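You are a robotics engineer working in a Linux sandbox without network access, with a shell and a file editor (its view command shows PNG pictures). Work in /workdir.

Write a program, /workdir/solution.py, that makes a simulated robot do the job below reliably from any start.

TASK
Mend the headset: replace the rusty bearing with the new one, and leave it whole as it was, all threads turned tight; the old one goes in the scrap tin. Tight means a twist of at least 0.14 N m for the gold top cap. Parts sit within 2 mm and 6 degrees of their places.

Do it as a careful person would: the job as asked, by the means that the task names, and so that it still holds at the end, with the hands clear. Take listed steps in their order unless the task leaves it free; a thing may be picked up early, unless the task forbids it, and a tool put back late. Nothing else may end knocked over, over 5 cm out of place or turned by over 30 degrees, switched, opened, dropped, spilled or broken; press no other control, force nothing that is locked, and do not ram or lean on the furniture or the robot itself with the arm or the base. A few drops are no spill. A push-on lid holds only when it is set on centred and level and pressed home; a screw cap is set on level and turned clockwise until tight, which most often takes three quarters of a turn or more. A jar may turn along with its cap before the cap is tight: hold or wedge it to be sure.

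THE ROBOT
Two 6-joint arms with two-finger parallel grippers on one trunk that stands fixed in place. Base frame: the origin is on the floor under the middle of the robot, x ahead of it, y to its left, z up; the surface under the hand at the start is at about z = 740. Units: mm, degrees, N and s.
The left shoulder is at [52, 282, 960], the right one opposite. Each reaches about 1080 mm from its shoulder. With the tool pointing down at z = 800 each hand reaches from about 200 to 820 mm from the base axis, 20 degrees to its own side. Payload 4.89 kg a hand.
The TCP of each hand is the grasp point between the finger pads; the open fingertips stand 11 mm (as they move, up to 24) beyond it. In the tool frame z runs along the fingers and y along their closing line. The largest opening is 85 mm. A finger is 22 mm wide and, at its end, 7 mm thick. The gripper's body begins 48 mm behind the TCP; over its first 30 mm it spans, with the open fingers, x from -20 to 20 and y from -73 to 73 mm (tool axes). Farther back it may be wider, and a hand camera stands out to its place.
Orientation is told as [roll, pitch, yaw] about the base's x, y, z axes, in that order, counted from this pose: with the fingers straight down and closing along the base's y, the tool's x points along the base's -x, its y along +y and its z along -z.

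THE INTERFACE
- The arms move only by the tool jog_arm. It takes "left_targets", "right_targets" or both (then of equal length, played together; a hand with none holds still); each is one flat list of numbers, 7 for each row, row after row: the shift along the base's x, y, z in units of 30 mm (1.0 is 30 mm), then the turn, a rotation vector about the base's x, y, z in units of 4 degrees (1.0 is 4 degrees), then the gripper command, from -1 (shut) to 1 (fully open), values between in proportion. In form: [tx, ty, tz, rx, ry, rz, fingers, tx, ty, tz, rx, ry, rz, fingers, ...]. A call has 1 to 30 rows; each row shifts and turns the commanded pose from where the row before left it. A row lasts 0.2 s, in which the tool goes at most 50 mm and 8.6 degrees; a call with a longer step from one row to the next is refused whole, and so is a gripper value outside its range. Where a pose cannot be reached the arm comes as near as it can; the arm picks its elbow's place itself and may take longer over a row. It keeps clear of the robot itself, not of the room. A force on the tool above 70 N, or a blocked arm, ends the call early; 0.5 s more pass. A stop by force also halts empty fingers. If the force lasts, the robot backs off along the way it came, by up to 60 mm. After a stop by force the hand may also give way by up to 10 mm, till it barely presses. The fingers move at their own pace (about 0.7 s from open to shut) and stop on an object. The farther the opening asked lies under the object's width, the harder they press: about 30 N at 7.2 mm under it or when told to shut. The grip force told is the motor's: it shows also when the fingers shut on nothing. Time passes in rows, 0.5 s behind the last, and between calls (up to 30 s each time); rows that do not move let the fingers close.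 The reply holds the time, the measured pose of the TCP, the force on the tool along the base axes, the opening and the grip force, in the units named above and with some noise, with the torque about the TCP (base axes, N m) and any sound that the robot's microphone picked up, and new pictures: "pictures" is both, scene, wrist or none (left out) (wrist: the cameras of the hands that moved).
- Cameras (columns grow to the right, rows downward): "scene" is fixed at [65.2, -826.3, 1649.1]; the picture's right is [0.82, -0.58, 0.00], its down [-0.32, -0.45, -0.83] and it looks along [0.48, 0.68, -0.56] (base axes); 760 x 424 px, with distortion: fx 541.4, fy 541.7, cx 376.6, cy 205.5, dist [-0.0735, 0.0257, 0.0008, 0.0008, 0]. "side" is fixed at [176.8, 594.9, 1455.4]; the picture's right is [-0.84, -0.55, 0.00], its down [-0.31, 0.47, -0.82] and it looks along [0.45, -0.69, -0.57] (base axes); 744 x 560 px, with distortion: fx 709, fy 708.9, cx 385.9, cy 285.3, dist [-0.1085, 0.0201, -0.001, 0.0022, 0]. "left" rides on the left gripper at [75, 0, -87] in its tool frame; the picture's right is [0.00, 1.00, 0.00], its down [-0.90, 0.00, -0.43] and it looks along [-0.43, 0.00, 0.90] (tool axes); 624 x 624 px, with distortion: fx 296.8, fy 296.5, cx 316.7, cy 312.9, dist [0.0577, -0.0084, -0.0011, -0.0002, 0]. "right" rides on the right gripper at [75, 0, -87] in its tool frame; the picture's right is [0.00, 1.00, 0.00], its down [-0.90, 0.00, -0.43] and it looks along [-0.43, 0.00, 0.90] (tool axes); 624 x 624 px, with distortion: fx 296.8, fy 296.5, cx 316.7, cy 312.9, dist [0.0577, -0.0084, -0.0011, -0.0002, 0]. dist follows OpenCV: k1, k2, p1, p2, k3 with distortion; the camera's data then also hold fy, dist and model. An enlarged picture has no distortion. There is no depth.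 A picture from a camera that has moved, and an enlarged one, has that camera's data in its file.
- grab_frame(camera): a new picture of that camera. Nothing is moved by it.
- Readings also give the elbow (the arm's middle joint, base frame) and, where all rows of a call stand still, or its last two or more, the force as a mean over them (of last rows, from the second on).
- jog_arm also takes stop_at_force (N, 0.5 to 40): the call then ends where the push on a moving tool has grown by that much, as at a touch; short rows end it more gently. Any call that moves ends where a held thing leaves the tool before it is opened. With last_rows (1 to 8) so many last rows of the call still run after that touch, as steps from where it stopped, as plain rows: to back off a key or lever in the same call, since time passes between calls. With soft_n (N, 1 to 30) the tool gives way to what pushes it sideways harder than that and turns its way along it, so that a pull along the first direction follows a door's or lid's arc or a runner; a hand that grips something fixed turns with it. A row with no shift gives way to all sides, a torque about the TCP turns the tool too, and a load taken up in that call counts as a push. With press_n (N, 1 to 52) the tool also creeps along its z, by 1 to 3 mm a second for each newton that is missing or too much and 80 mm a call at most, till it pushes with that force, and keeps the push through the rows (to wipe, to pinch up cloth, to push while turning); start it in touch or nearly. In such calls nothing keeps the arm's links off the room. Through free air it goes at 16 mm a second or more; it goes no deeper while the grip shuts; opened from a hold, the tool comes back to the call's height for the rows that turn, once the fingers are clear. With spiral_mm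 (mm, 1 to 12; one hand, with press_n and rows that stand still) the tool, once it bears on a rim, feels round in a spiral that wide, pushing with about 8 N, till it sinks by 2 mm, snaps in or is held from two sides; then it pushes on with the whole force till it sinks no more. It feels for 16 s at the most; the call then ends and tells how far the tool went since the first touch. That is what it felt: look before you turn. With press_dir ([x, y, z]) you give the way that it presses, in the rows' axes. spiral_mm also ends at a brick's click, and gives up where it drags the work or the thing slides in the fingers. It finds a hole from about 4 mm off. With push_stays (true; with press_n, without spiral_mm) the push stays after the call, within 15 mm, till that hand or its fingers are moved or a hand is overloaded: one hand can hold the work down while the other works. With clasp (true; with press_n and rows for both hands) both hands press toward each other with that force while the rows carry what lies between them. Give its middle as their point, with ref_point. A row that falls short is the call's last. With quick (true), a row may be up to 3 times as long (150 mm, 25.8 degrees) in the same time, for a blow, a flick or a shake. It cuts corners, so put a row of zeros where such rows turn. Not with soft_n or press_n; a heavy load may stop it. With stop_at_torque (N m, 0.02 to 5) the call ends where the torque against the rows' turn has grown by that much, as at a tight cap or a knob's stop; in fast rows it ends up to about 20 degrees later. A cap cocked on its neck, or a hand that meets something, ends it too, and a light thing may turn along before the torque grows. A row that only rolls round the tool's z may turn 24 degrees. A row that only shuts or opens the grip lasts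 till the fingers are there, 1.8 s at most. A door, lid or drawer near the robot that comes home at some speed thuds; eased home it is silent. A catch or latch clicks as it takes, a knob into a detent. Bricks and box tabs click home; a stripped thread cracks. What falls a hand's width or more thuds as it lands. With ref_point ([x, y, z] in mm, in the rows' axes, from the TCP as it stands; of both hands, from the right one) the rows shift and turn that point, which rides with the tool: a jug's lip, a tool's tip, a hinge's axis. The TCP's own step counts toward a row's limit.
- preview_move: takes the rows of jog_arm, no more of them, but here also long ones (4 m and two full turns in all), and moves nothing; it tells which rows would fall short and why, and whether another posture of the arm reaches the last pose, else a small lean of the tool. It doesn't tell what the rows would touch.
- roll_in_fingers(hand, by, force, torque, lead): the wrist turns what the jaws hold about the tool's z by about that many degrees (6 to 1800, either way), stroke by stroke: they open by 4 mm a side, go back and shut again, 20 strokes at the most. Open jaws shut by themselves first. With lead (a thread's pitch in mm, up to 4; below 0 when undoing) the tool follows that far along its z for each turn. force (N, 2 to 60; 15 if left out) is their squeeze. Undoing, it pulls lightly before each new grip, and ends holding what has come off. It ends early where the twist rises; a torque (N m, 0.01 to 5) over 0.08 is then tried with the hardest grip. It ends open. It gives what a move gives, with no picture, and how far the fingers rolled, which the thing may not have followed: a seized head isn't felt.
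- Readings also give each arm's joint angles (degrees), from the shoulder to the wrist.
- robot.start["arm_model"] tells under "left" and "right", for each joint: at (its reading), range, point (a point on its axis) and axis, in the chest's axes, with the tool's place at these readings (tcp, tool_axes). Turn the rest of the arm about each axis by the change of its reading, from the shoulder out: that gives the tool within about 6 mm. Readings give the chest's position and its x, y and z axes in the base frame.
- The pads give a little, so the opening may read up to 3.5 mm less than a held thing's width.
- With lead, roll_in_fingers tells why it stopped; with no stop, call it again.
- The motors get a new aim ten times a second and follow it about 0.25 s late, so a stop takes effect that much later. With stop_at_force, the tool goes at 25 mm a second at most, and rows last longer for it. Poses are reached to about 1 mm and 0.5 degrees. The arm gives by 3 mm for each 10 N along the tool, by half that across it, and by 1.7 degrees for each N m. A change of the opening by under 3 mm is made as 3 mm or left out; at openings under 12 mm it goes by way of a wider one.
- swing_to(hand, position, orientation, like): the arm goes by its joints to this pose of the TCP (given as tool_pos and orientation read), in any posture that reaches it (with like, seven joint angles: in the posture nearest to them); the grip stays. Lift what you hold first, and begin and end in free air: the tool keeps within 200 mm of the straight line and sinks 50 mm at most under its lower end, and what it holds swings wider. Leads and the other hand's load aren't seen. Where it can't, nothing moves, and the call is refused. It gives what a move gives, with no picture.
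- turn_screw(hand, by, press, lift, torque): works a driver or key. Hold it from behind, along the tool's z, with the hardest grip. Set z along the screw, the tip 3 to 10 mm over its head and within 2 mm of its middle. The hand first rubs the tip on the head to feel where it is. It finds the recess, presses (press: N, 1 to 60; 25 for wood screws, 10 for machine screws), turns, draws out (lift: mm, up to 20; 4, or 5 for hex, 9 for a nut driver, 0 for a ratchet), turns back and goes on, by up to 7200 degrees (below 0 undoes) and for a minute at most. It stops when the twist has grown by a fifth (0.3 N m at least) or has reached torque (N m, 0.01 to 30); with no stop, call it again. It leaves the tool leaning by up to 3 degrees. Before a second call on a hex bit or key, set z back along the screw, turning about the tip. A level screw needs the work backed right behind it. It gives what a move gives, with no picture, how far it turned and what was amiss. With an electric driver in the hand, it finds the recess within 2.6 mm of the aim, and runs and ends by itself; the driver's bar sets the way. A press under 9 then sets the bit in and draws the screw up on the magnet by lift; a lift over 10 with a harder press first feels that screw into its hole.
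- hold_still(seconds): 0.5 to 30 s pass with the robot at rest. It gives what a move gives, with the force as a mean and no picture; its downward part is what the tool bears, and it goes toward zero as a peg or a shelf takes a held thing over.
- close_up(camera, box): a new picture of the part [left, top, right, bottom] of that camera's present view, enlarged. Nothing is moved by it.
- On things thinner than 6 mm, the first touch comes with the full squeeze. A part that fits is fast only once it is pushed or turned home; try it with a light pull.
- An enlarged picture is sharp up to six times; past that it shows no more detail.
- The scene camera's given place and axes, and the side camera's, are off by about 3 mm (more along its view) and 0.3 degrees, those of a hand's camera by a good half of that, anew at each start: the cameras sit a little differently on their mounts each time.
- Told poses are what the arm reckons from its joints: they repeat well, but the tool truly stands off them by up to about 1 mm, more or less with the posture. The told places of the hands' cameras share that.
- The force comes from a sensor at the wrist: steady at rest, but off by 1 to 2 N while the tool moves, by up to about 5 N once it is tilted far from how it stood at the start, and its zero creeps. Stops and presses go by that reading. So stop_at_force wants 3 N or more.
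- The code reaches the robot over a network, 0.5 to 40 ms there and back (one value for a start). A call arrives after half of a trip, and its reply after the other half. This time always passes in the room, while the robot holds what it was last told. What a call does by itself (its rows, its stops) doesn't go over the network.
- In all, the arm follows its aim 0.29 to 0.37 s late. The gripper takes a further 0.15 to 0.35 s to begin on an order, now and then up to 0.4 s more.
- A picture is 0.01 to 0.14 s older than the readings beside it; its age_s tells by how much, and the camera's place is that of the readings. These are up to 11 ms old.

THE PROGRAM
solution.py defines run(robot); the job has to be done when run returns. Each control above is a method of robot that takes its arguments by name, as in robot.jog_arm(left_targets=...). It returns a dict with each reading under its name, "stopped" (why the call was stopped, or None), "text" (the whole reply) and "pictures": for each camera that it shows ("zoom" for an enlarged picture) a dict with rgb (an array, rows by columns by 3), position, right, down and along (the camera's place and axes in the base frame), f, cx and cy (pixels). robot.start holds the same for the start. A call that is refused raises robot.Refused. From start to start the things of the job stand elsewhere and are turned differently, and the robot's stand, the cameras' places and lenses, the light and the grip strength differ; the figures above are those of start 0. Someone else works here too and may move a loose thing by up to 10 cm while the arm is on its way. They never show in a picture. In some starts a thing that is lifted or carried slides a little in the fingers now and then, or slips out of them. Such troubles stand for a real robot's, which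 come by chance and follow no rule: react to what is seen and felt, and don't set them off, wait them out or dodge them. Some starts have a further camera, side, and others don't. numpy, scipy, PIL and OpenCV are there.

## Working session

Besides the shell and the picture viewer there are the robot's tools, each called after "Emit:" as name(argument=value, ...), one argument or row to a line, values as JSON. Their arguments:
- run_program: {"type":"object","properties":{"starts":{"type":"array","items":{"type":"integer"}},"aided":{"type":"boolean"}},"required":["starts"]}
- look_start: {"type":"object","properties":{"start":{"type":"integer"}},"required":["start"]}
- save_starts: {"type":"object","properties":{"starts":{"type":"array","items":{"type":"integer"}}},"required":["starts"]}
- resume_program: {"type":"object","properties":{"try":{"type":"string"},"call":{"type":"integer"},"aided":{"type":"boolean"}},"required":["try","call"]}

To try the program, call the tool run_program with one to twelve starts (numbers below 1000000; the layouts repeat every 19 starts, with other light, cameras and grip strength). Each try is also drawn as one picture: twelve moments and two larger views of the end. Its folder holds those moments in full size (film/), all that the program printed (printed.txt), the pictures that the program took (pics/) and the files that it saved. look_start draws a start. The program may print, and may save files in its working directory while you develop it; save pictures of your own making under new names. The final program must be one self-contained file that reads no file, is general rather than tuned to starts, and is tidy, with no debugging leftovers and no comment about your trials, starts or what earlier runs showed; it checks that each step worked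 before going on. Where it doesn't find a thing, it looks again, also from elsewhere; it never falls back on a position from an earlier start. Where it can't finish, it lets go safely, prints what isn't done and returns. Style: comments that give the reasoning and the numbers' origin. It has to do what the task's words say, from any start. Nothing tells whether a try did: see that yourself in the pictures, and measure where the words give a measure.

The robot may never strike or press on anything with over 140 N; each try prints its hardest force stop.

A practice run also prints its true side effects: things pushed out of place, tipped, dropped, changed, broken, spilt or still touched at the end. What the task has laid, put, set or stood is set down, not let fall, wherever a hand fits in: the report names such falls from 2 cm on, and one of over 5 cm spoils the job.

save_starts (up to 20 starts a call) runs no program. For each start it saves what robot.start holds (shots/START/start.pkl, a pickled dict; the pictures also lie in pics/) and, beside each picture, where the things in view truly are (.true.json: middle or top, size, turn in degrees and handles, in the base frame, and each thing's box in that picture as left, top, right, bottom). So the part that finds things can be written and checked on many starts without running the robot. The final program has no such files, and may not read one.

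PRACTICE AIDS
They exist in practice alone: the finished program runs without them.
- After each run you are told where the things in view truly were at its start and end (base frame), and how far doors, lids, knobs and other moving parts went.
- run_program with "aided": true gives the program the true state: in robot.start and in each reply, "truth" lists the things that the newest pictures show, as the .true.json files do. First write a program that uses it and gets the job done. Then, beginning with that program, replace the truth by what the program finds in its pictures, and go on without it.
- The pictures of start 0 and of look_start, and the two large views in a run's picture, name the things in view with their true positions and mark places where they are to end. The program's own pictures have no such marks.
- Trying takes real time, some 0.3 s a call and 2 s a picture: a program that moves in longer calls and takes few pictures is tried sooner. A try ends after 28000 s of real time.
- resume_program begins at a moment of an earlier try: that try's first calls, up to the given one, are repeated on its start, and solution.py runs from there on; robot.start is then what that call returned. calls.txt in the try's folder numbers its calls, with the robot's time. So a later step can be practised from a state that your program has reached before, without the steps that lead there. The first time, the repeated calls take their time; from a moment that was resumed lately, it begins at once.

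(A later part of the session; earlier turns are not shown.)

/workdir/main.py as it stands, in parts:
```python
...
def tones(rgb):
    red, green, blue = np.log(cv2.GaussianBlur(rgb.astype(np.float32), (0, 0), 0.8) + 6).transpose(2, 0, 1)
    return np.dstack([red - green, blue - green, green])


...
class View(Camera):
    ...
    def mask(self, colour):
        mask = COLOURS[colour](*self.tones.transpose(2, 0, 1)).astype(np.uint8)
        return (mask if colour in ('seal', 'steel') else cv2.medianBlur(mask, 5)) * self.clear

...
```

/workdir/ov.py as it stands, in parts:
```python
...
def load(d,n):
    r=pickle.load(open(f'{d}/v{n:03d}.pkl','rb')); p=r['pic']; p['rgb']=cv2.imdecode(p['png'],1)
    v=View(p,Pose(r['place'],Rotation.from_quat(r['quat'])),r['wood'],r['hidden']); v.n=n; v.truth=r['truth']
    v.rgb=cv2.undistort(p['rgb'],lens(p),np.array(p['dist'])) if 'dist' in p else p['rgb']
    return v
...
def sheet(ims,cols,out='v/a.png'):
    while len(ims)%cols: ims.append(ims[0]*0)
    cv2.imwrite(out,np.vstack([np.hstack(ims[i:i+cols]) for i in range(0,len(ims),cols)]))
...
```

Emit:
run_program(
  starts=[1000,1001,1002,1003,1004,1005,1006,1007,1008,1009],
)

```text
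start 1000: the program ran to its end; ended at 473 s after 287 calls; force stops 0; side effects: none; picture: runs/033_start1000/film.png
truly, at the start (base frame, mm): green head tube middle [555.0, 75.0, 815.0], turned -90.0 degrees; new bearing middle [538.0, -37.0, 762.0], turned -90.0 degrees; black bearing cover middle [555.0, 75.0, 862.0], turned -90.0 degrees; red steerer sleeve middle [555.0, 75.0, 875.0], turned -90.0 degrees; short black stem middle [523.0, 75.0, 903.0], turned -90.0 degrees; gold top cap middle [555.0, 75.0, 924.0], turned -90.0 degrees; scrap tin top [632.0, -91.0, 744.0], turned -93.0 degrees
truly, at the end (base frame, mm): green head tube middle [555.0, 75.0, 815.0], turned -90.0 degrees; new bearing middle [555.0, 75.0, 855.0], turned -90.0 degrees; black bearing cover middle [555.0, 75.0, 862.0], turned -90.0 degrees; red steerer sleeve middle [555.0, 75.0, 876.0], turned -90.0 degrees; short black stem middle [523.0, 76.0, 903.0], turned -92.0 degrees; gold top cap middle [555.0, 75.0, 924.0], turned 126.0 degrees; rusty bearing middle [632.0, -90.0, 748.0], turned -89.0 degrees; scrap tin top [632.0, -91.0, 744.0], turned -93.0 degrees; scrap tin middle [632.0, -91.0, 754.0], turned -93.0 degrees; black cog spacer middle [525.0, 360.0, 761.0], turned -90.0 degrees
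The headset is mended and the rusty bearing is in the tin.

start 1001: the program ran to its end; ended at 473 s after 291 calls; force stops 0; side effects: none; picture: runs/033_start1001/film.png
truly, at the start (base frame, mm): crown race middle [605.0, 25.0, 771.0], turned -90.0 degrees; new bearing middle [605.0, 25.0, 774.0], turned -90.0 degrees; green head tube middle [605.0, 25.0, 815.0], turned -90.0 degrees; new bearing middle [588.0, -87.0, 762.0], turned -90.0 degrees; black bearing cover middle [605.0, 25.0, 862.0], turned -90.0 degrees; red steerer sleeve middle [605.0, 25.0, 875.0], turned -90.0 degrees; short black stem middle [573.0, 25.0, 903.0], turned -90.0 degrees; gold top cap middle [605.0, 25.0, 924.0], turned -90.0 degrees; rusty bearing middle [605.0, 25.0, 855.0], turned -90.0 degrees; scrap tin top [679.0, -121.0, 744.0], turned -93.0 degrees; black cog spacer middle [575.0, 310.0, 761.0], turned -90.0 degrees; black cog spacer middle [645.0, 310.0, 761.0], turned -90.0 degrees; black cog spacer middle [575.0, 380.0, 761.0], turned -90.0 degrees; gold base shim middle [645.0, 380.0, 761.0], turned -90.0 degrees; black cog spacer middle [715.0, 310.0, 761.0], turned -90.0 degrees; black cog spacer middle [575.0, 450.0, 761.0], turned -90.0 degrees
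truly, at the end (base frame, mm): crown race middle [605.0, 25.0, 771.0], turned -90.0 degrees; new bearing middle [605.0, 25.0, 774.0], turned -90.0 degrees; green head tube middle [605.0, 25.0, 815.0], turned -90.0 degrees; new bearing middle [605.0, 25.0, 855.0], turned -91.0 degrees; black bearing cover middle [605.0, 25.0, 862.0], turned -90.0 degrees; red steerer sleeve middle [605.0, 25.0, 876.0], turned -90.0 degrees; short black stem middle [573.0, 25.0, 903.0], turned -91.0 degrees; gold top cap middle [605.0, 25.0, 924.0], turned 124.0 degrees; rusty bearing middle [679.0, -121.0, 748.0], turned -90.0 degrees; scrap tin top [679.0, -121.0, 744.0], turned -93.0 degrees; scrap tin middle [679.0, -121.0, 754.0], turned -93.0 degrees; black cog spacer middle [575.0, 310.0, 761.0], turned -90.0 degrees
The headset is mended and the rusty bearing is in the tin.

start 1002: the program ran to its end; ended at 486 s after 288 calls; force stops 0; side effects: none; picture: runs/033_start1002/film.png
truly, at the start (base frame, mm): green head tube middle [555.0, 75.0, 815.0], turned -90.0 degrees; new bearing middle [538.0, -37.0, 762.0], turned -90.0 degrees; black bearing cover middle [555.0, 75.0, 862.0], turned -90.0 degrees; red steerer sleeve middle [555.0, 75.0, 875.0], turned -90.0 degrees; short black stem middle [523.0, 75.0, 903.0], turned -90.0 degrees; gold top cap middle [555.0, 75.0, 924.0], turned -90.0 degrees; scrap tin top [630.0, -94.0, 744.0], turned -92.0 degrees
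truly, at the end (base frame, mm): green head tube middle [555.0, 75.0, 815.0], turned -90.0 degrees; new bearing middle [555.0, 75.0, 855.0], turned -90.0 degrees; black bearing cover middle [555.0, 75.0, 862.0], turned -90.0 degrees; red steerer sleeve middle [555.0, 75.0, 875.0], turned -90.0 degrees; short black stem middle [523.0, 76.0, 903.0], turned -92.0 degrees; gold top cap middle [555.0, 75.0, 924.0], turned 120.0 degrees; rusty bearing middle [628.0, -96.0, 748.0], turned -90.0 degrees; scrap tin top [630.0, -94.0, 744.0], turned -92.0 degrees; scrap tin middle [630.0, -94.0, 754.0], turned -92.0 degrees; black cog spacer middle [525.0, 360.0, 761.0], turned -90.0 degrees
The headset is mended and the rusty bearing is in the tin.

start 1003: the program ran to its end; ended at 856 s after 472 calls; force stops 0; side effects: none; picture: runs/033_start1003/film.png
truly, at the start (base frame, mm): green head tube middle [555.0, -225.0, 815.0], turned -90.0 degrees; new bearing middle [538.0, -337.0, 762.0], turned -90.0 degrees; black bearing cover middle [555.0, -225.0, 862.0], turned -90.0 degrees; red steerer sleeve middle [555.0, -225.0, 875.0], turned -90.0 degrees; short black stem middle [523.0, -225.0, 903.0], turned -90.0 degrees; gold top cap middle [555.0, -225.0, 924.0], turned -90.0 degrees; scrap tin top [426.0, -217.0, 744.0], turned -129.0 degrees; black cog spacer middle [525.0, 60.0, 761.0], turned -90.0 degrees; black cog spacer middle [525.0, 130.0, 761.0], turned -90.0 degrees; black cog spacer middle [595.0, 60.0, 761.0], turned -90.0 degrees; gold base shim middle [595.0, 130.0, 761.0], turned -90.0 degrees
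truly, at the end (base frame, mm): green head tube middle [555.0, -225.0, 815.0], turned -90.0 degrees; new bearing middle [555.0, -225.0, 855.0], turned -90.0 degrees; black bearing cover middle [555.0, -225.0, 862.0], turned -90.0 degrees; red steerer sleeve middle [555.0, -225.0, 875.0], turned -91.0 degrees; short black stem middle [523.0, -224.0, 903.0], turned -91.0 degrees; gold top cap middle [555.0, -225.0, 924.0], turned 176.0 degrees; rusty bearing middle [427.0, -217.0, 748.0], turned -90.0 degrees; scrap tin top [426.0, -217.0, 744.0], turned -129.0 degrees; scrap tin middle [426.0, -217.0, 754.0], turned -129.0 degrees; black cog spacer middle [525.0, 60.0, 761.0], turned -90.0 degrees
The headset is mended and the rusty bearing is in the tin.

start 1004: the program ran to its end; ended at 502 s after 305 calls; force stops 0; side effects: none; picture: runs/033_start1004/film.png
truly, at the start (base frame, mm): green head tube middle [805.0, 25.0, 815.0], turned -90.0 degrees; new bearing middle [788.0, -87.0, 762.0], turned -90.0 degrees; black bearing cover middle [805.0, 25.0, 862.0], turned -90.0 degrees; red steerer sleeve middle [805.0, 25.0, 875.0], turned -90.0 degrees; short black stem middle [773.0, 25.0, 903.0], turned -90.0 degrees; gold top cap middle [805.0, 25.0, 924.0], turned -90.0 degrees; scrap tin top [665.0, 13.0, 744.0], turned 120.0 degrees
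truly, at the end (base frame, mm): green head tube middle [805.0, 25.0, 815.0], turned -90.0 degrees; new bearing middle [805.0, 25.0, 855.0], turned -90.0 degrees; black bearing cover middle [805.0, 25.0, 862.0], turned -75.0 degrees; red steerer sleeve middle [805.0, 25.0, 875.0], turned -90.0 degrees; short black stem middle [773.0, 25.0, 903.0], turned -90.0 degrees; gold top cap middle [805.0, 25.0, 924.0], turned 122.0 degrees; rusty bearing middle [666.0, 10.0, 748.0], turned -90.0 degrees; scrap tin top [665.0, 13.0, 744.0], turned 120.0 degrees; scrap tin middle [665.0, 13.0, 754.0], turned 120.0 degrees; black cog spacer middle [775.0, 310.0, 761.0], turned -90.0 degrees
The headset is mended and the rusty bearing is in the tin.

start 1005: the program ran to its end; ended at 468 s after 286 calls; force stops 0; side effects: none; picture: runs/033_start1005/film.png
truly, at the start (base frame, mm): green head tube middle [755.0, 375.0, 815.0], turned -90.0 degrees; new bearing middle [738.0, 263.0, 762.0], turned -90.0 degrees; black bearing cover middle [755.0, 375.0, 862.0], turned -90.0 degrees; red steerer sleeve middle [755.0, 375.0, 875.0], turned -90.0 degrees; short black stem middle [723.0, 375.0, 903.0], turned -90.0 degrees; gold top cap middle [755.0, 375.0, 924.0], turned -90.0 degrees; scrap tin top [820.0, 199.0, 744.0], turned -87.0 degrees
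truly, at the end (base frame, mm): green head tube middle [755.0, 375.0, 815.0], turned -90.0 degrees; new bearing middle [755.0, 375.0, 855.0], turned -89.0 degrees; black bearing cover middle [755.0, 375.0, 862.0], turned -90.0 degrees; red steerer sleeve middle [755.0, 375.0, 875.0], turned -90.0 degrees; short black stem middle [723.0, 375.0, 903.0], turned -90.0 degrees; gold top cap middle [755.0, 375.0, 924.0], turned 128.0 degrees; rusty bearing middle [822.0, 202.0, 748.0], turned -90.0 degrees; scrap tin top [820.0, 199.0, 744.0], turned -87.0 degrees; scrap tin middle [820.0, 199.0, 754.0], turned -87.0 degrees; black cog spacer middle [725.0, 660.0, 761.0], turned -90.0 degrees
The headset is mended and the rusty bearing is in the tin.

start 1006: the program ran to its end; ended at 467 s after 287 calls; force stops 0; side effects: none; picture: runs/033_start1006/film.png
truly, at the start (base frame, mm): green head tube middle [555.0, 75.0, 815.0], turned -90.0 degrees; new bearing middle [538.0, -37.0, 762.0], turned -90.0 degrees; black bearing cover middle [555.0, 75.0, 862.0], turned -90.0 degrees; red steerer sleeve middle [555.0, 75.0, 875.0], turned -90.0 degrees; short black stem middle [523.0, 75.0, 903.0], turned -90.0 degrees; gold top cap middle [555.0, 75.0, 924.0], turned -90.0 degrees; scrap tin top [396.0, 20.0, 744.0], turned -78.0 degrees; black cog spacer middle [525.0, 360.0, 761.0], turned -90.0 degrees; black cog spacer middle [595.0, 360.0, 761.0], turned -90.0 degrees; black cog spacer middle [525.0, 430.0, 761.0], turned -90.0 degrees
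truly, at the end (base frame, mm): green head tube middle [555.0, 75.0, 815.0], turned -90.0 degrees; new bearing middle [555.0, 75.0, 855.0], turned -93.0 degrees; black bearing cover middle [555.0, 75.0, 862.0], turned -90.0 degrees; red steerer sleeve middle [555.0, 75.0, 876.0], turned -90.0 degrees; short black stem middle [523.0, 76.0, 903.0], turned -92.0 degrees; gold top cap middle [555.0, 75.0, 924.0], turned 125.0 degrees; rusty bearing middle [395.0, 18.0, 748.0], turned -90.0 degrees; scrap tin top [396.0, 20.0, 744.0], turned -78.0 degrees; scrap tin middle [396.0, 20.0, 754.0], turned -78.0 degrees; black cog spacer middle [525.0, 360.0, 761.0], turned -90.0 degrees
The headset is mended and the rusty bearing is in the tin.

start 1007: the program ran to its end; ended at 486 s after 288 calls; force stops 0; side effects: none; picture: runs/033_start1007/film.png
truly, at the start (base frame, mm): green head tube middle [605.0, 25.0, 815.0], turned -90.0 degrees; new bearing middle [588.0, -87.0, 762.0], turned -90.0 degrees; black bearing cover middle [605.0, 25.0, 862.0], turned -90.0 degrees; red steerer sleeve middle [605.0, 25.0, 875.0], turned -90.0 degrees; short black stem middle [573.0, 25.0, 903.0], turned -90.0 degrees; gold top cap middle [605.0, 25.0, 924.0], turned -90.0 degrees; scrap tin top [678.0, -127.0, 744.0], turned -80.0 degrees; black cog spacer middle [575.0, 310.0, 761.0], turned -90.0 degrees; black cog spacer middle [575.0, 380.0, 761.0], turned -90.0 degrees; black cog spacer middle [645.0, 310.0, 761.0], turned -90.0 degrees; gold base shim middle [645.0, 380.0, 761.0], turned -90.0 degrees; black cog spacer middle [575.0, 450.0, 761.0], turned -90.0 degrees; black cog spacer middle [715.0, 310.0, 761.0], turned -90.0 degrees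; black cog spacer middle [645.0, 450.0, 761.0], turned -90.0 degrees; black cog spacer middle [715.0, 380.0, 761.0], turned -90.0 degrees; black cog spacer middle [715.0, 450.0, 761.0], turned -90.0 degrees
truly, at the end (base frame, mm): green head tube middle [605.0, 25.0, 815.0], turned -90.0 degrees; new bearing middle [605.0, 25.0, 855.0], turned -90.0 degrees; black bearing cover middle [605.0, 25.0, 862.0], turned -90.0 degrees; red steerer sleeve middle [605.0, 25.0, 875.0], turned -90.0 degrees; short black stem middle [573.0, 25.0, 903.0], turned -91.0 degrees; gold top cap middle [605.0, 25.0, 924.0], turned 125.0 degrees; rusty bearing middle [681.0, -127.0, 748.0], turned -90.0 degrees; scrap tin top [678.0, -127.0, 744.0], turned -80.0 degrees; scrap tin middle [678.0, -127.0, 754.0], turned -80.0 degrees; black cog spacer middle [575.0, 310.0, 761.0], turned -90.0 degrees
The headset is mended and the rusty bearing is in the tin.

start 1008: the program ran to its end; ended at 483 s after 294 calls; force stops 0; side effects: none; picture: runs/033_start1008/film.png
truly, at the start (base frame, mm): green head tube middle [905.0, -175.0, 815.0], turned -90.0 degrees; new bearing middle [888.0, -287.0, 762.0], turned -90.0 degrees; black bearing cover middle [905.0, -175.0, 862.0], turned -90.0 degrees; red steerer sleeve middle [905.0, -175.0, 875.0], turned -90.0 degrees; short black stem middle [873.0, -175.0, 903.0], turned -90.0 degrees; gold top cap middle [905.0, -175.0, 924.0], turned -90.0 degrees; scrap tin top [895.0, -381.0, 744.0], turned 19.0 degrees
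truly, at the end (base frame, mm): green head tube middle [905.0, -175.0, 815.0], turned -90.0 degrees; new bearing middle [905.0, -175.0, 855.0], turned -87.0 degrees; black bearing cover middle [905.0, -175.0, 862.0], turned -89.0 degrees; red steerer sleeve middle [905.0, -175.0, 875.0], turned -90.0 degrees; short black stem middle [873.0, -175.0, 903.0], turned -91.0 degrees; gold top cap middle [905.0, -175.0, 924.0], turned 126.0 degrees; rusty bearing middle [895.0, -382.0, 748.0], turned -120.0 degrees; scrap tin top [895.0, -381.0, 744.0], turned 19.0 degrees; scrap tin middle [895.0, -381.0, 754.0], turned 19.0 degrees; black cog spacer middle [875.0, 110.0, 761.0], turned -90.0 degrees
The headset is mended and the rusty bearing is in the tin.

start 1009: the program ran to its end; ended at 473 s after 286 calls; force stops 0; side effects: none; picture: runs/033_start1009/film.png
truly, at the start (base frame, mm): green head tube middle [655.0, -25.0, 815.0], turned -90.0 degrees; new bearing middle [638.0, -137.0, 762.0], turned -90.0 degrees; black bearing cover middle [655.0, -25.0, 862.0], turned -90.0 degrees; red steerer sleeve middle [655.0, -25.0, 875.0], turned -90.0 degrees; short black stem middle [623.0, -25.0, 903.0], turned -90.0 degrees; gold top cap middle [655.0, -25.0, 924.0], turned -90.0 degrees; scrap tin top [728.0, -212.0, 744.0], turned -92.0 degrees
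truly, at the end (base frame, mm): green head tube middle [655.0, -25.0, 815.0], turned -90.0 degrees; new bearing middle [655.0, -25.0, 855.0], turned -90.0 degrees; black bearing cover middle [655.0, -25.0, 862.0], turned -90.0 degrees; red steerer sleeve middle [655.0, -25.0, 876.0], turned -90.0 degrees; short black stem middle [623.0, -25.0, 903.0], turned -91.0 degrees; gold top cap middle [655.0, -25.0, 924.0], turned 127.0 degrees; rusty bearing middle [727.0, -210.0, 748.0], turned -120.0 degrees; scrap tin top [728.0, -212.0, 744.0], turned -92.0 degrees; scrap tin middle [728.0, -212.0, 754.0], turned -92.0 degrees; black cog spacer middle [625.0, 260.0, 761.0], turned -90.0 degrees
The headset is mended and the rusty bearing is in the tin.
```

View /workdir/runs/033_start1003/film.png

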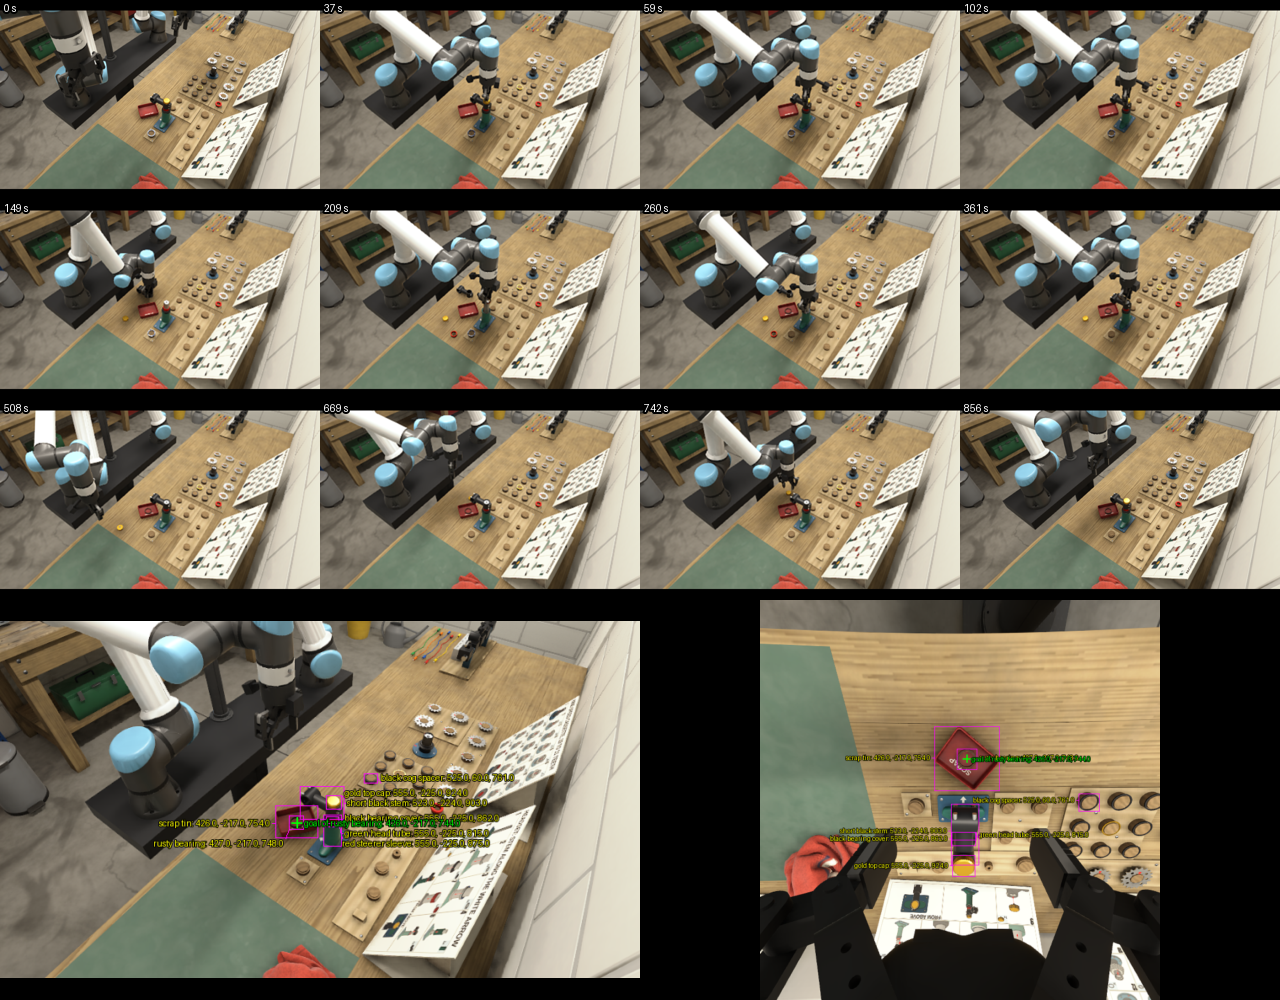

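```bash
cd /workdir; head -c 600 runs/033_start1003/calls.txt; echo; for d in runs/033_*; do echo "${d:5} $(grep -c -i 'left the tool' $d/calls.txt) $(grep -c -i 'thud' $d/calls.txt) $(wc -l < $d/calls.txt)"; done
```

```text
1 3.9 s jog_arm
2 6.4 s jog_arm
3 6.4 s close_up
4 7.1 s grab_frame
5 8.4 s jog_arm
6 8.5 s grab_frame
7 8.6 s close_up
8 10.3 s jog_arm
9 10.3 s grab_frame
10 10.5 s close_up
11 12.2 s jog_arm
12 12.2 s grab_frame
13 12.3 s close_up
14 13.9 s close_up
15 16.8 s jog_arm
16 16.8 s close_up
17 19.7 s jog_arm
18 19.7 s close_up
19 23.0 s jog_arm
20 23.8 s jog_arm
21 25.7 s jog_arm
22 27.6 s jog_arm
23 29.1 s jog_arm
24 29.9 s jog_arm
25 31.0 s jog_arm
26 31.0 s close_up
27 31.9 s jog_arm
28 33.6 s jog_arm
29 34.7 s jog_arm
30 36.6 s jog_arm
31 37.5 s jog_arm
32 39.0 s jog_arm
33 41.2 s jog_arm
34
033_start1000 0 0 287
033_start1001 0 0 291
033_start1002 0 0 288
033_start1003 0 0 472
033_start1004 0 0 305
033_start1005 0 0 286
033_start1006 0 0 287
033_start1007 0 0 288
033_start1008 0 0 294
033_start1009 0 0 286
```

```bash
cd /workdir && ls runs/033_start1003/pics | wc -l; awk '$4!="jog_arm"' runs/033_start1003/calls.txt | awk '$2>380' | awk '{printf "%s:%s:%s ", $1,$2,substr($4,1,1)}'; echo; ls runs/033_start1003/pics | grep png | tail -62 | tr '\n' ' '; ls runs/033_start1003/film
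```

```text
196
244:382.0:g 245:382.1:c 248:387.2:c 250:389.8:c 261:416.6:g 263:418.1:g 265:420.4:g 266:420.5:c 269:426.5:c 271:431.4:c 273:438.3:g 274:438.4:c 276:442.8:c 278:446.6:c 280:452.5:g 282:453.8:g 284:455.4:g 286:457.8:g 287:457.9:c 289:462.4:c 291:467.4:c 293:473.1:g 294:473.2:c 296:477.6:c 298:481.4:c 300:487.5:g 302:488.9:g 304:490.5:g 306:492.8:g 307:492.9:c 309:497.8:c 311:502.5:c 318:520.7:c 333:562.5:g 334:562.5:c 337:566.7:c 339:569.2:c 349:587.4:g 351:588.9:g 353:591.2:g 354:591.3:c 357:597.6:c 359:602.5:c 366:618.8:c 381:661.6:g 382:661.7:c 385:666.5:c 387:669.0:c 394:684.1:c 409:726.4:g 410:726.5:c 413:731.5:c 415:734.0:c 422:749.7:c 424:753.5:c 470:853.0:c 
234_zoom.png 248_zoom.png 254_zoom.png 256_zoom.png 270_zoom.png 273_zoom.png 283_right.png 284_zoom.png 287_zoom.png 289_zoom.png 301_right.png 303_right.png 305_right.png 306_zoom.png 310_zoom.png 312_zoom.png 314_right.png 315_zoom.png 317_zoom.png 319_zoom.png 322_right.png 324_right.png 326_right.png 328_right.png 329_zoom.png 331_zoom.png 333_zoom.png 335_right.png 336_zoom.png 339_zoom.png 341_zoom.png 343_right.png 345_right.png 347_right.png 349_right.png 350_zoom.png 352_zoom.png 354_zoom.png 362_zoom.png 378_right.png 379_zoom.png 383_zoom.png 385_zoom.png 395_right.png 397_right.png 399_right.png 400_zoom.png 404_zoom.png 406_zoom.png 413_zoom.png 429_right.png 430_zoom.png 433_zoom.png 436_zoom.png 443_zoom.png 459_right.png 460_zoom.png 463_zoom.png 465_zoom.png 473_zoom.png 475_zoom.png 523_zoom.png 00_0s.png
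01_37s.png
02_59s.png
03_102s.png
04_149s.png
05_209s.png
06_260s.png
07_361s.png
08_508s.png
09_669s.png
10_742s.png
11_856s.png
```

```bash
cd /workdir && python3 - <<'E'
import cv2,numpy as np,glob,os
fs=sorted(f for f in glob.glob('runs/033_start1003/pics/*.png') if 268<=int(os.path.basename(f)[:3])<=476)
keep='273 283 287 289 305 310 312 319 333 352 354 362 378 383 385 404 406 413 433 436 443 463 465 473'.split()
ims=[]
for f in fs:
    if os.path.basename(f)[:3] in keep:
        im=cv2.resize(cv2.imread(f),(240,240),interpolation=cv2.INTER_AREA); cv2.putText(im,os.path.basename(f)[:3],(3,14),0,0.5,(0,255,255),1); ims.append(im)
cv2.imwrite('v/a.png',np.vstack([np.hstack(ims[i:i+6]) for i in range(0,24,6)]))
E
```

```text
(no output)
```

View /workdir/v/a.png

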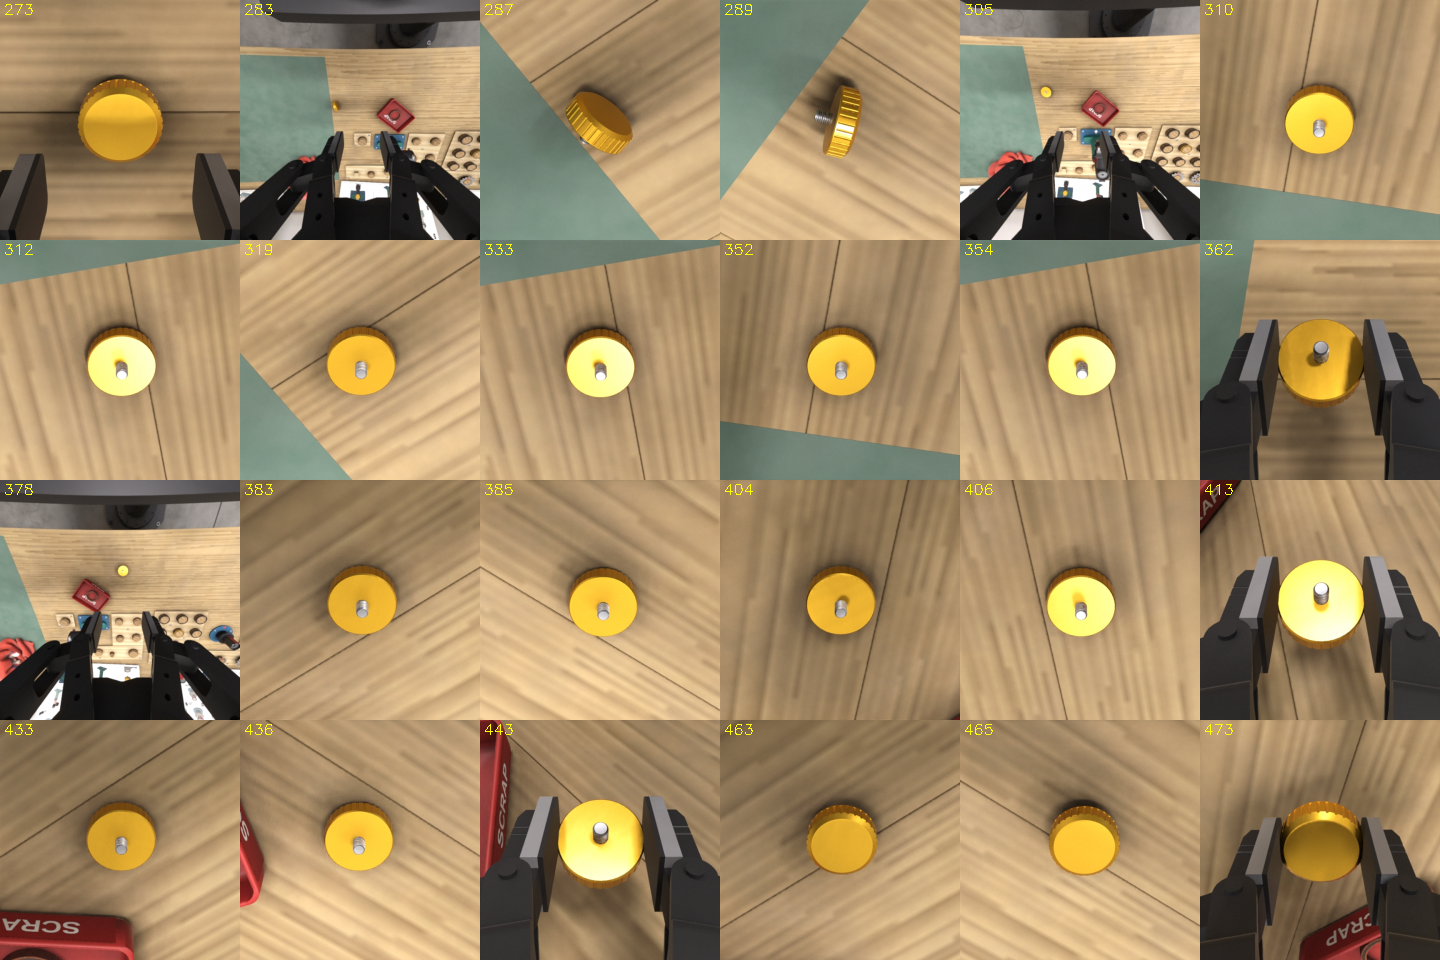

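```bash
cd /workdir && cat > t22.py <<'E'
import sys,glob,random
from ov import *
from multiprocessing import Pool
def one(f):
    d,n=os.path.dirname(f),int(f[-7:-4]); v=load(d,n); u,w,l=v.tones.transpose(2,0,1)
    old=v.mask('gold'); new=cv2.medianBlur(((l>0.2)&(w+2*u<-0.25)).astype(np.uint8),5)*v.clear*(1-old)
    near=cv2.dilate(old,np.ones((61,61)))
    return int((new*(1-near)).sum()),int((new*near).sum()),int(old.sum()),d,n
random.seed(1); fs=glob.glob('runs/0[23]*/v*.pkl'); random.shuffle(fs)
with Pool(2) as p: R=p.map(one,fs[:2500])
R.sort(reverse=True); print(len(R),sum(r[0]>50 for r in R)); 
for r in R[:8]: print(r)
top=R[:6]; R.sort(key=lambda r:-r[1]); top+=R[:12]
for r in R[:12]: print(r)
ims=[]
for r in top:
    v=load(r[3],r[4]); u,w,l=v.tones.transpose(2,0,1); m=cv2.medianBlur((((l>0.2)&(w+2*u<-0.25))|((w<-0.45)&(u<0.55))).astype(np.uint8),5)*v.clear
    im=v.rgb.copy(); im[cv2.morphologyEx(m,cv2.MORPH_GRADIENT,np.ones((3,3),np.uint8))>0]=(255,0,255); ims.append(cv2.resize(im,(240,240),interpolation=cv2.INTER_AREA)[...,::-1])
sheet(ims,6)
E
python3 t22.py
```

```text
2500 80
(34898, 0, 0, 'runs/030_start129', 217)
(33646, 0, 0, 'runs/030_start129', 193)
(32278, 0, 0, 'runs/030_start129', 169)
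(25831, 0, 0, 'runs/030_start129', 209)
(21286, 0, 0, 'runs/030_start129', 163)
(20947, 0, 0, 'runs/030_start129', 198)
(20343, 0, 0, 'runs/030_start129', 216)
(19105, 0, 0, 'runs/030_start129', 171)
(3292, 15134, 5237, 'runs/027_start106', 75)
(43, 12673, 1664, 'runs/021_start35', 208)
(51, 12072, 10766, 'runs/029_start124', 33)
(105, 12007, 10255, 'runs/029_start124', 100)
(81, 11985, 10342, 'runs/029_start124', 158)
(5662, 11888, 775, 'runs/022_start43', 128)
(980, 11683, 4029, 'runs/021_start35', 238)
(0, 11045, 12492, 'runs/029_start124', 61)
(1233, 10137, 23056, 'runs/021_start36', 45)
(4360, 9218, 3244, 'runs/022_start43', 129)
(0, 9117, 17339, 'runs/025_start76', 168)
(544, 7570, 2706, 'runs/021_start27', 104)
```

View /workdir/v/a.png

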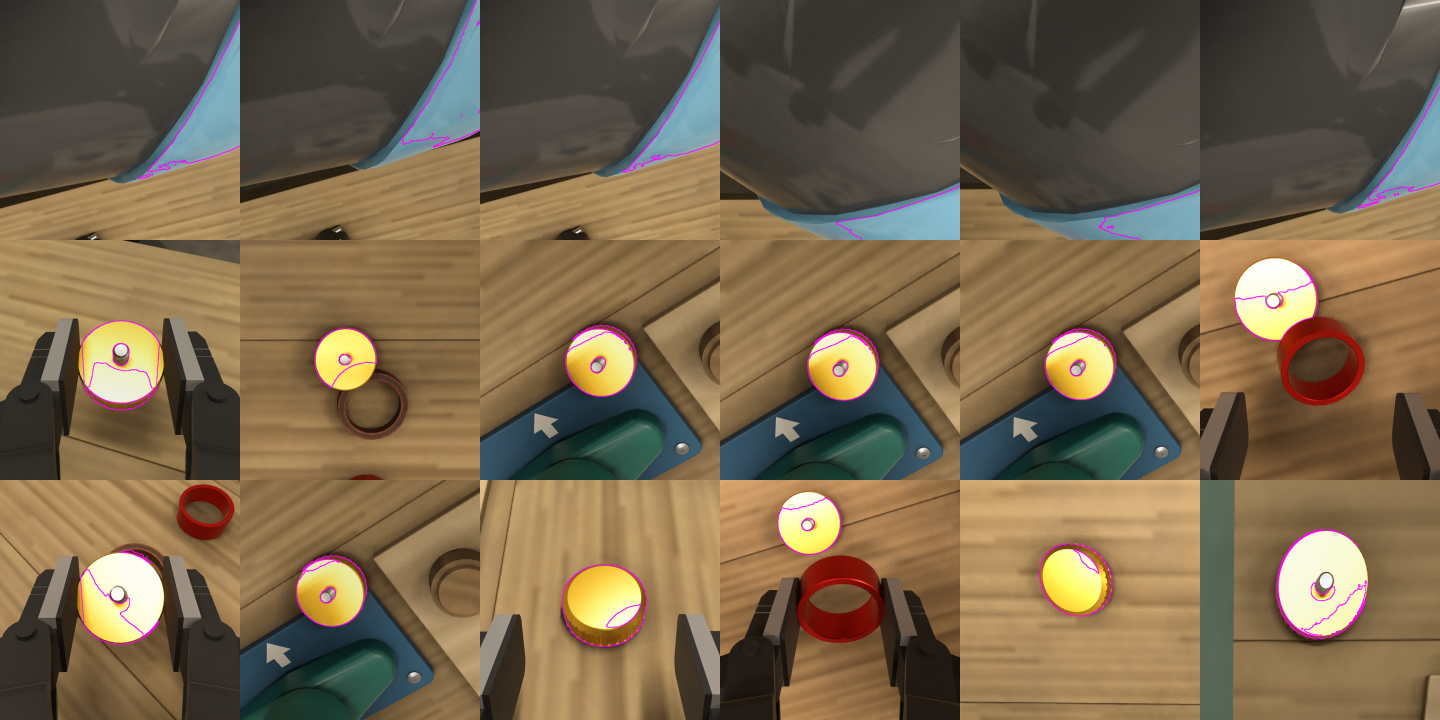

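```bash
cd /workdir && cat > t22.py <<'E'
import sys,glob,random
from ov import *
from multiprocessing import Pool
def glare(v): return (v.rgb[...,:2]>np.array([245,225])).all(2)
def one(f):
    d,n=os.path.dirname(f),int(f[-7:-4]); v=load(d,n)
    old=v.mask('gold'); new=cv2.medianBlur(glare(v).astype(np.uint8),5)*v.clear*(1-old)
    near=cv2.dilate(old,np.ones((61,61)))
    return int((new*(1-near)).sum()),int((new*near).sum()),int(old.sum()),d,n
random.seed(1); fs=glob.glob('runs/0[23]*/v*.pkl'); random.shuffle(fs)
with Pool(2) as p: R=p.map(one,fs[:2500])
R.sort(reverse=True); print(len(R),sum(r[0]>50 for r in R),sum(r[0]>1000 for r in R)); 
def distinct(R,k):
    seen=set(); out=[]
    for r in R:
        if r[3] not in seen: seen.add(r[3]); out.append(r)
    return out[:k]
top=distinct(R,12); R.sort(key=lambda r:-r[1]); top+=distinct(R,12)
ims=[]
for r in top:
    v=load(r[3],r[4]); u,w,l=v.tones.transpose(2,0,1); m=cv2.medianBlur((glare(v)|((w<-0.45)&(u<0.55))).astype(np.uint8),5)*v.clear
    im=v.rgb.copy(); im[cv2.morphologyEx(m,cv2.MORPH_GRADIENT,np.ones((3,3),np.uint8))>0]=(255,0,255); ims.append(cv2.resize(im,(220,220),interpolation=cv2.INTER_AREA)[...,::-1])
sheet(ims,6)
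E
python3 t22.py
```

```text
2500 752 397
```

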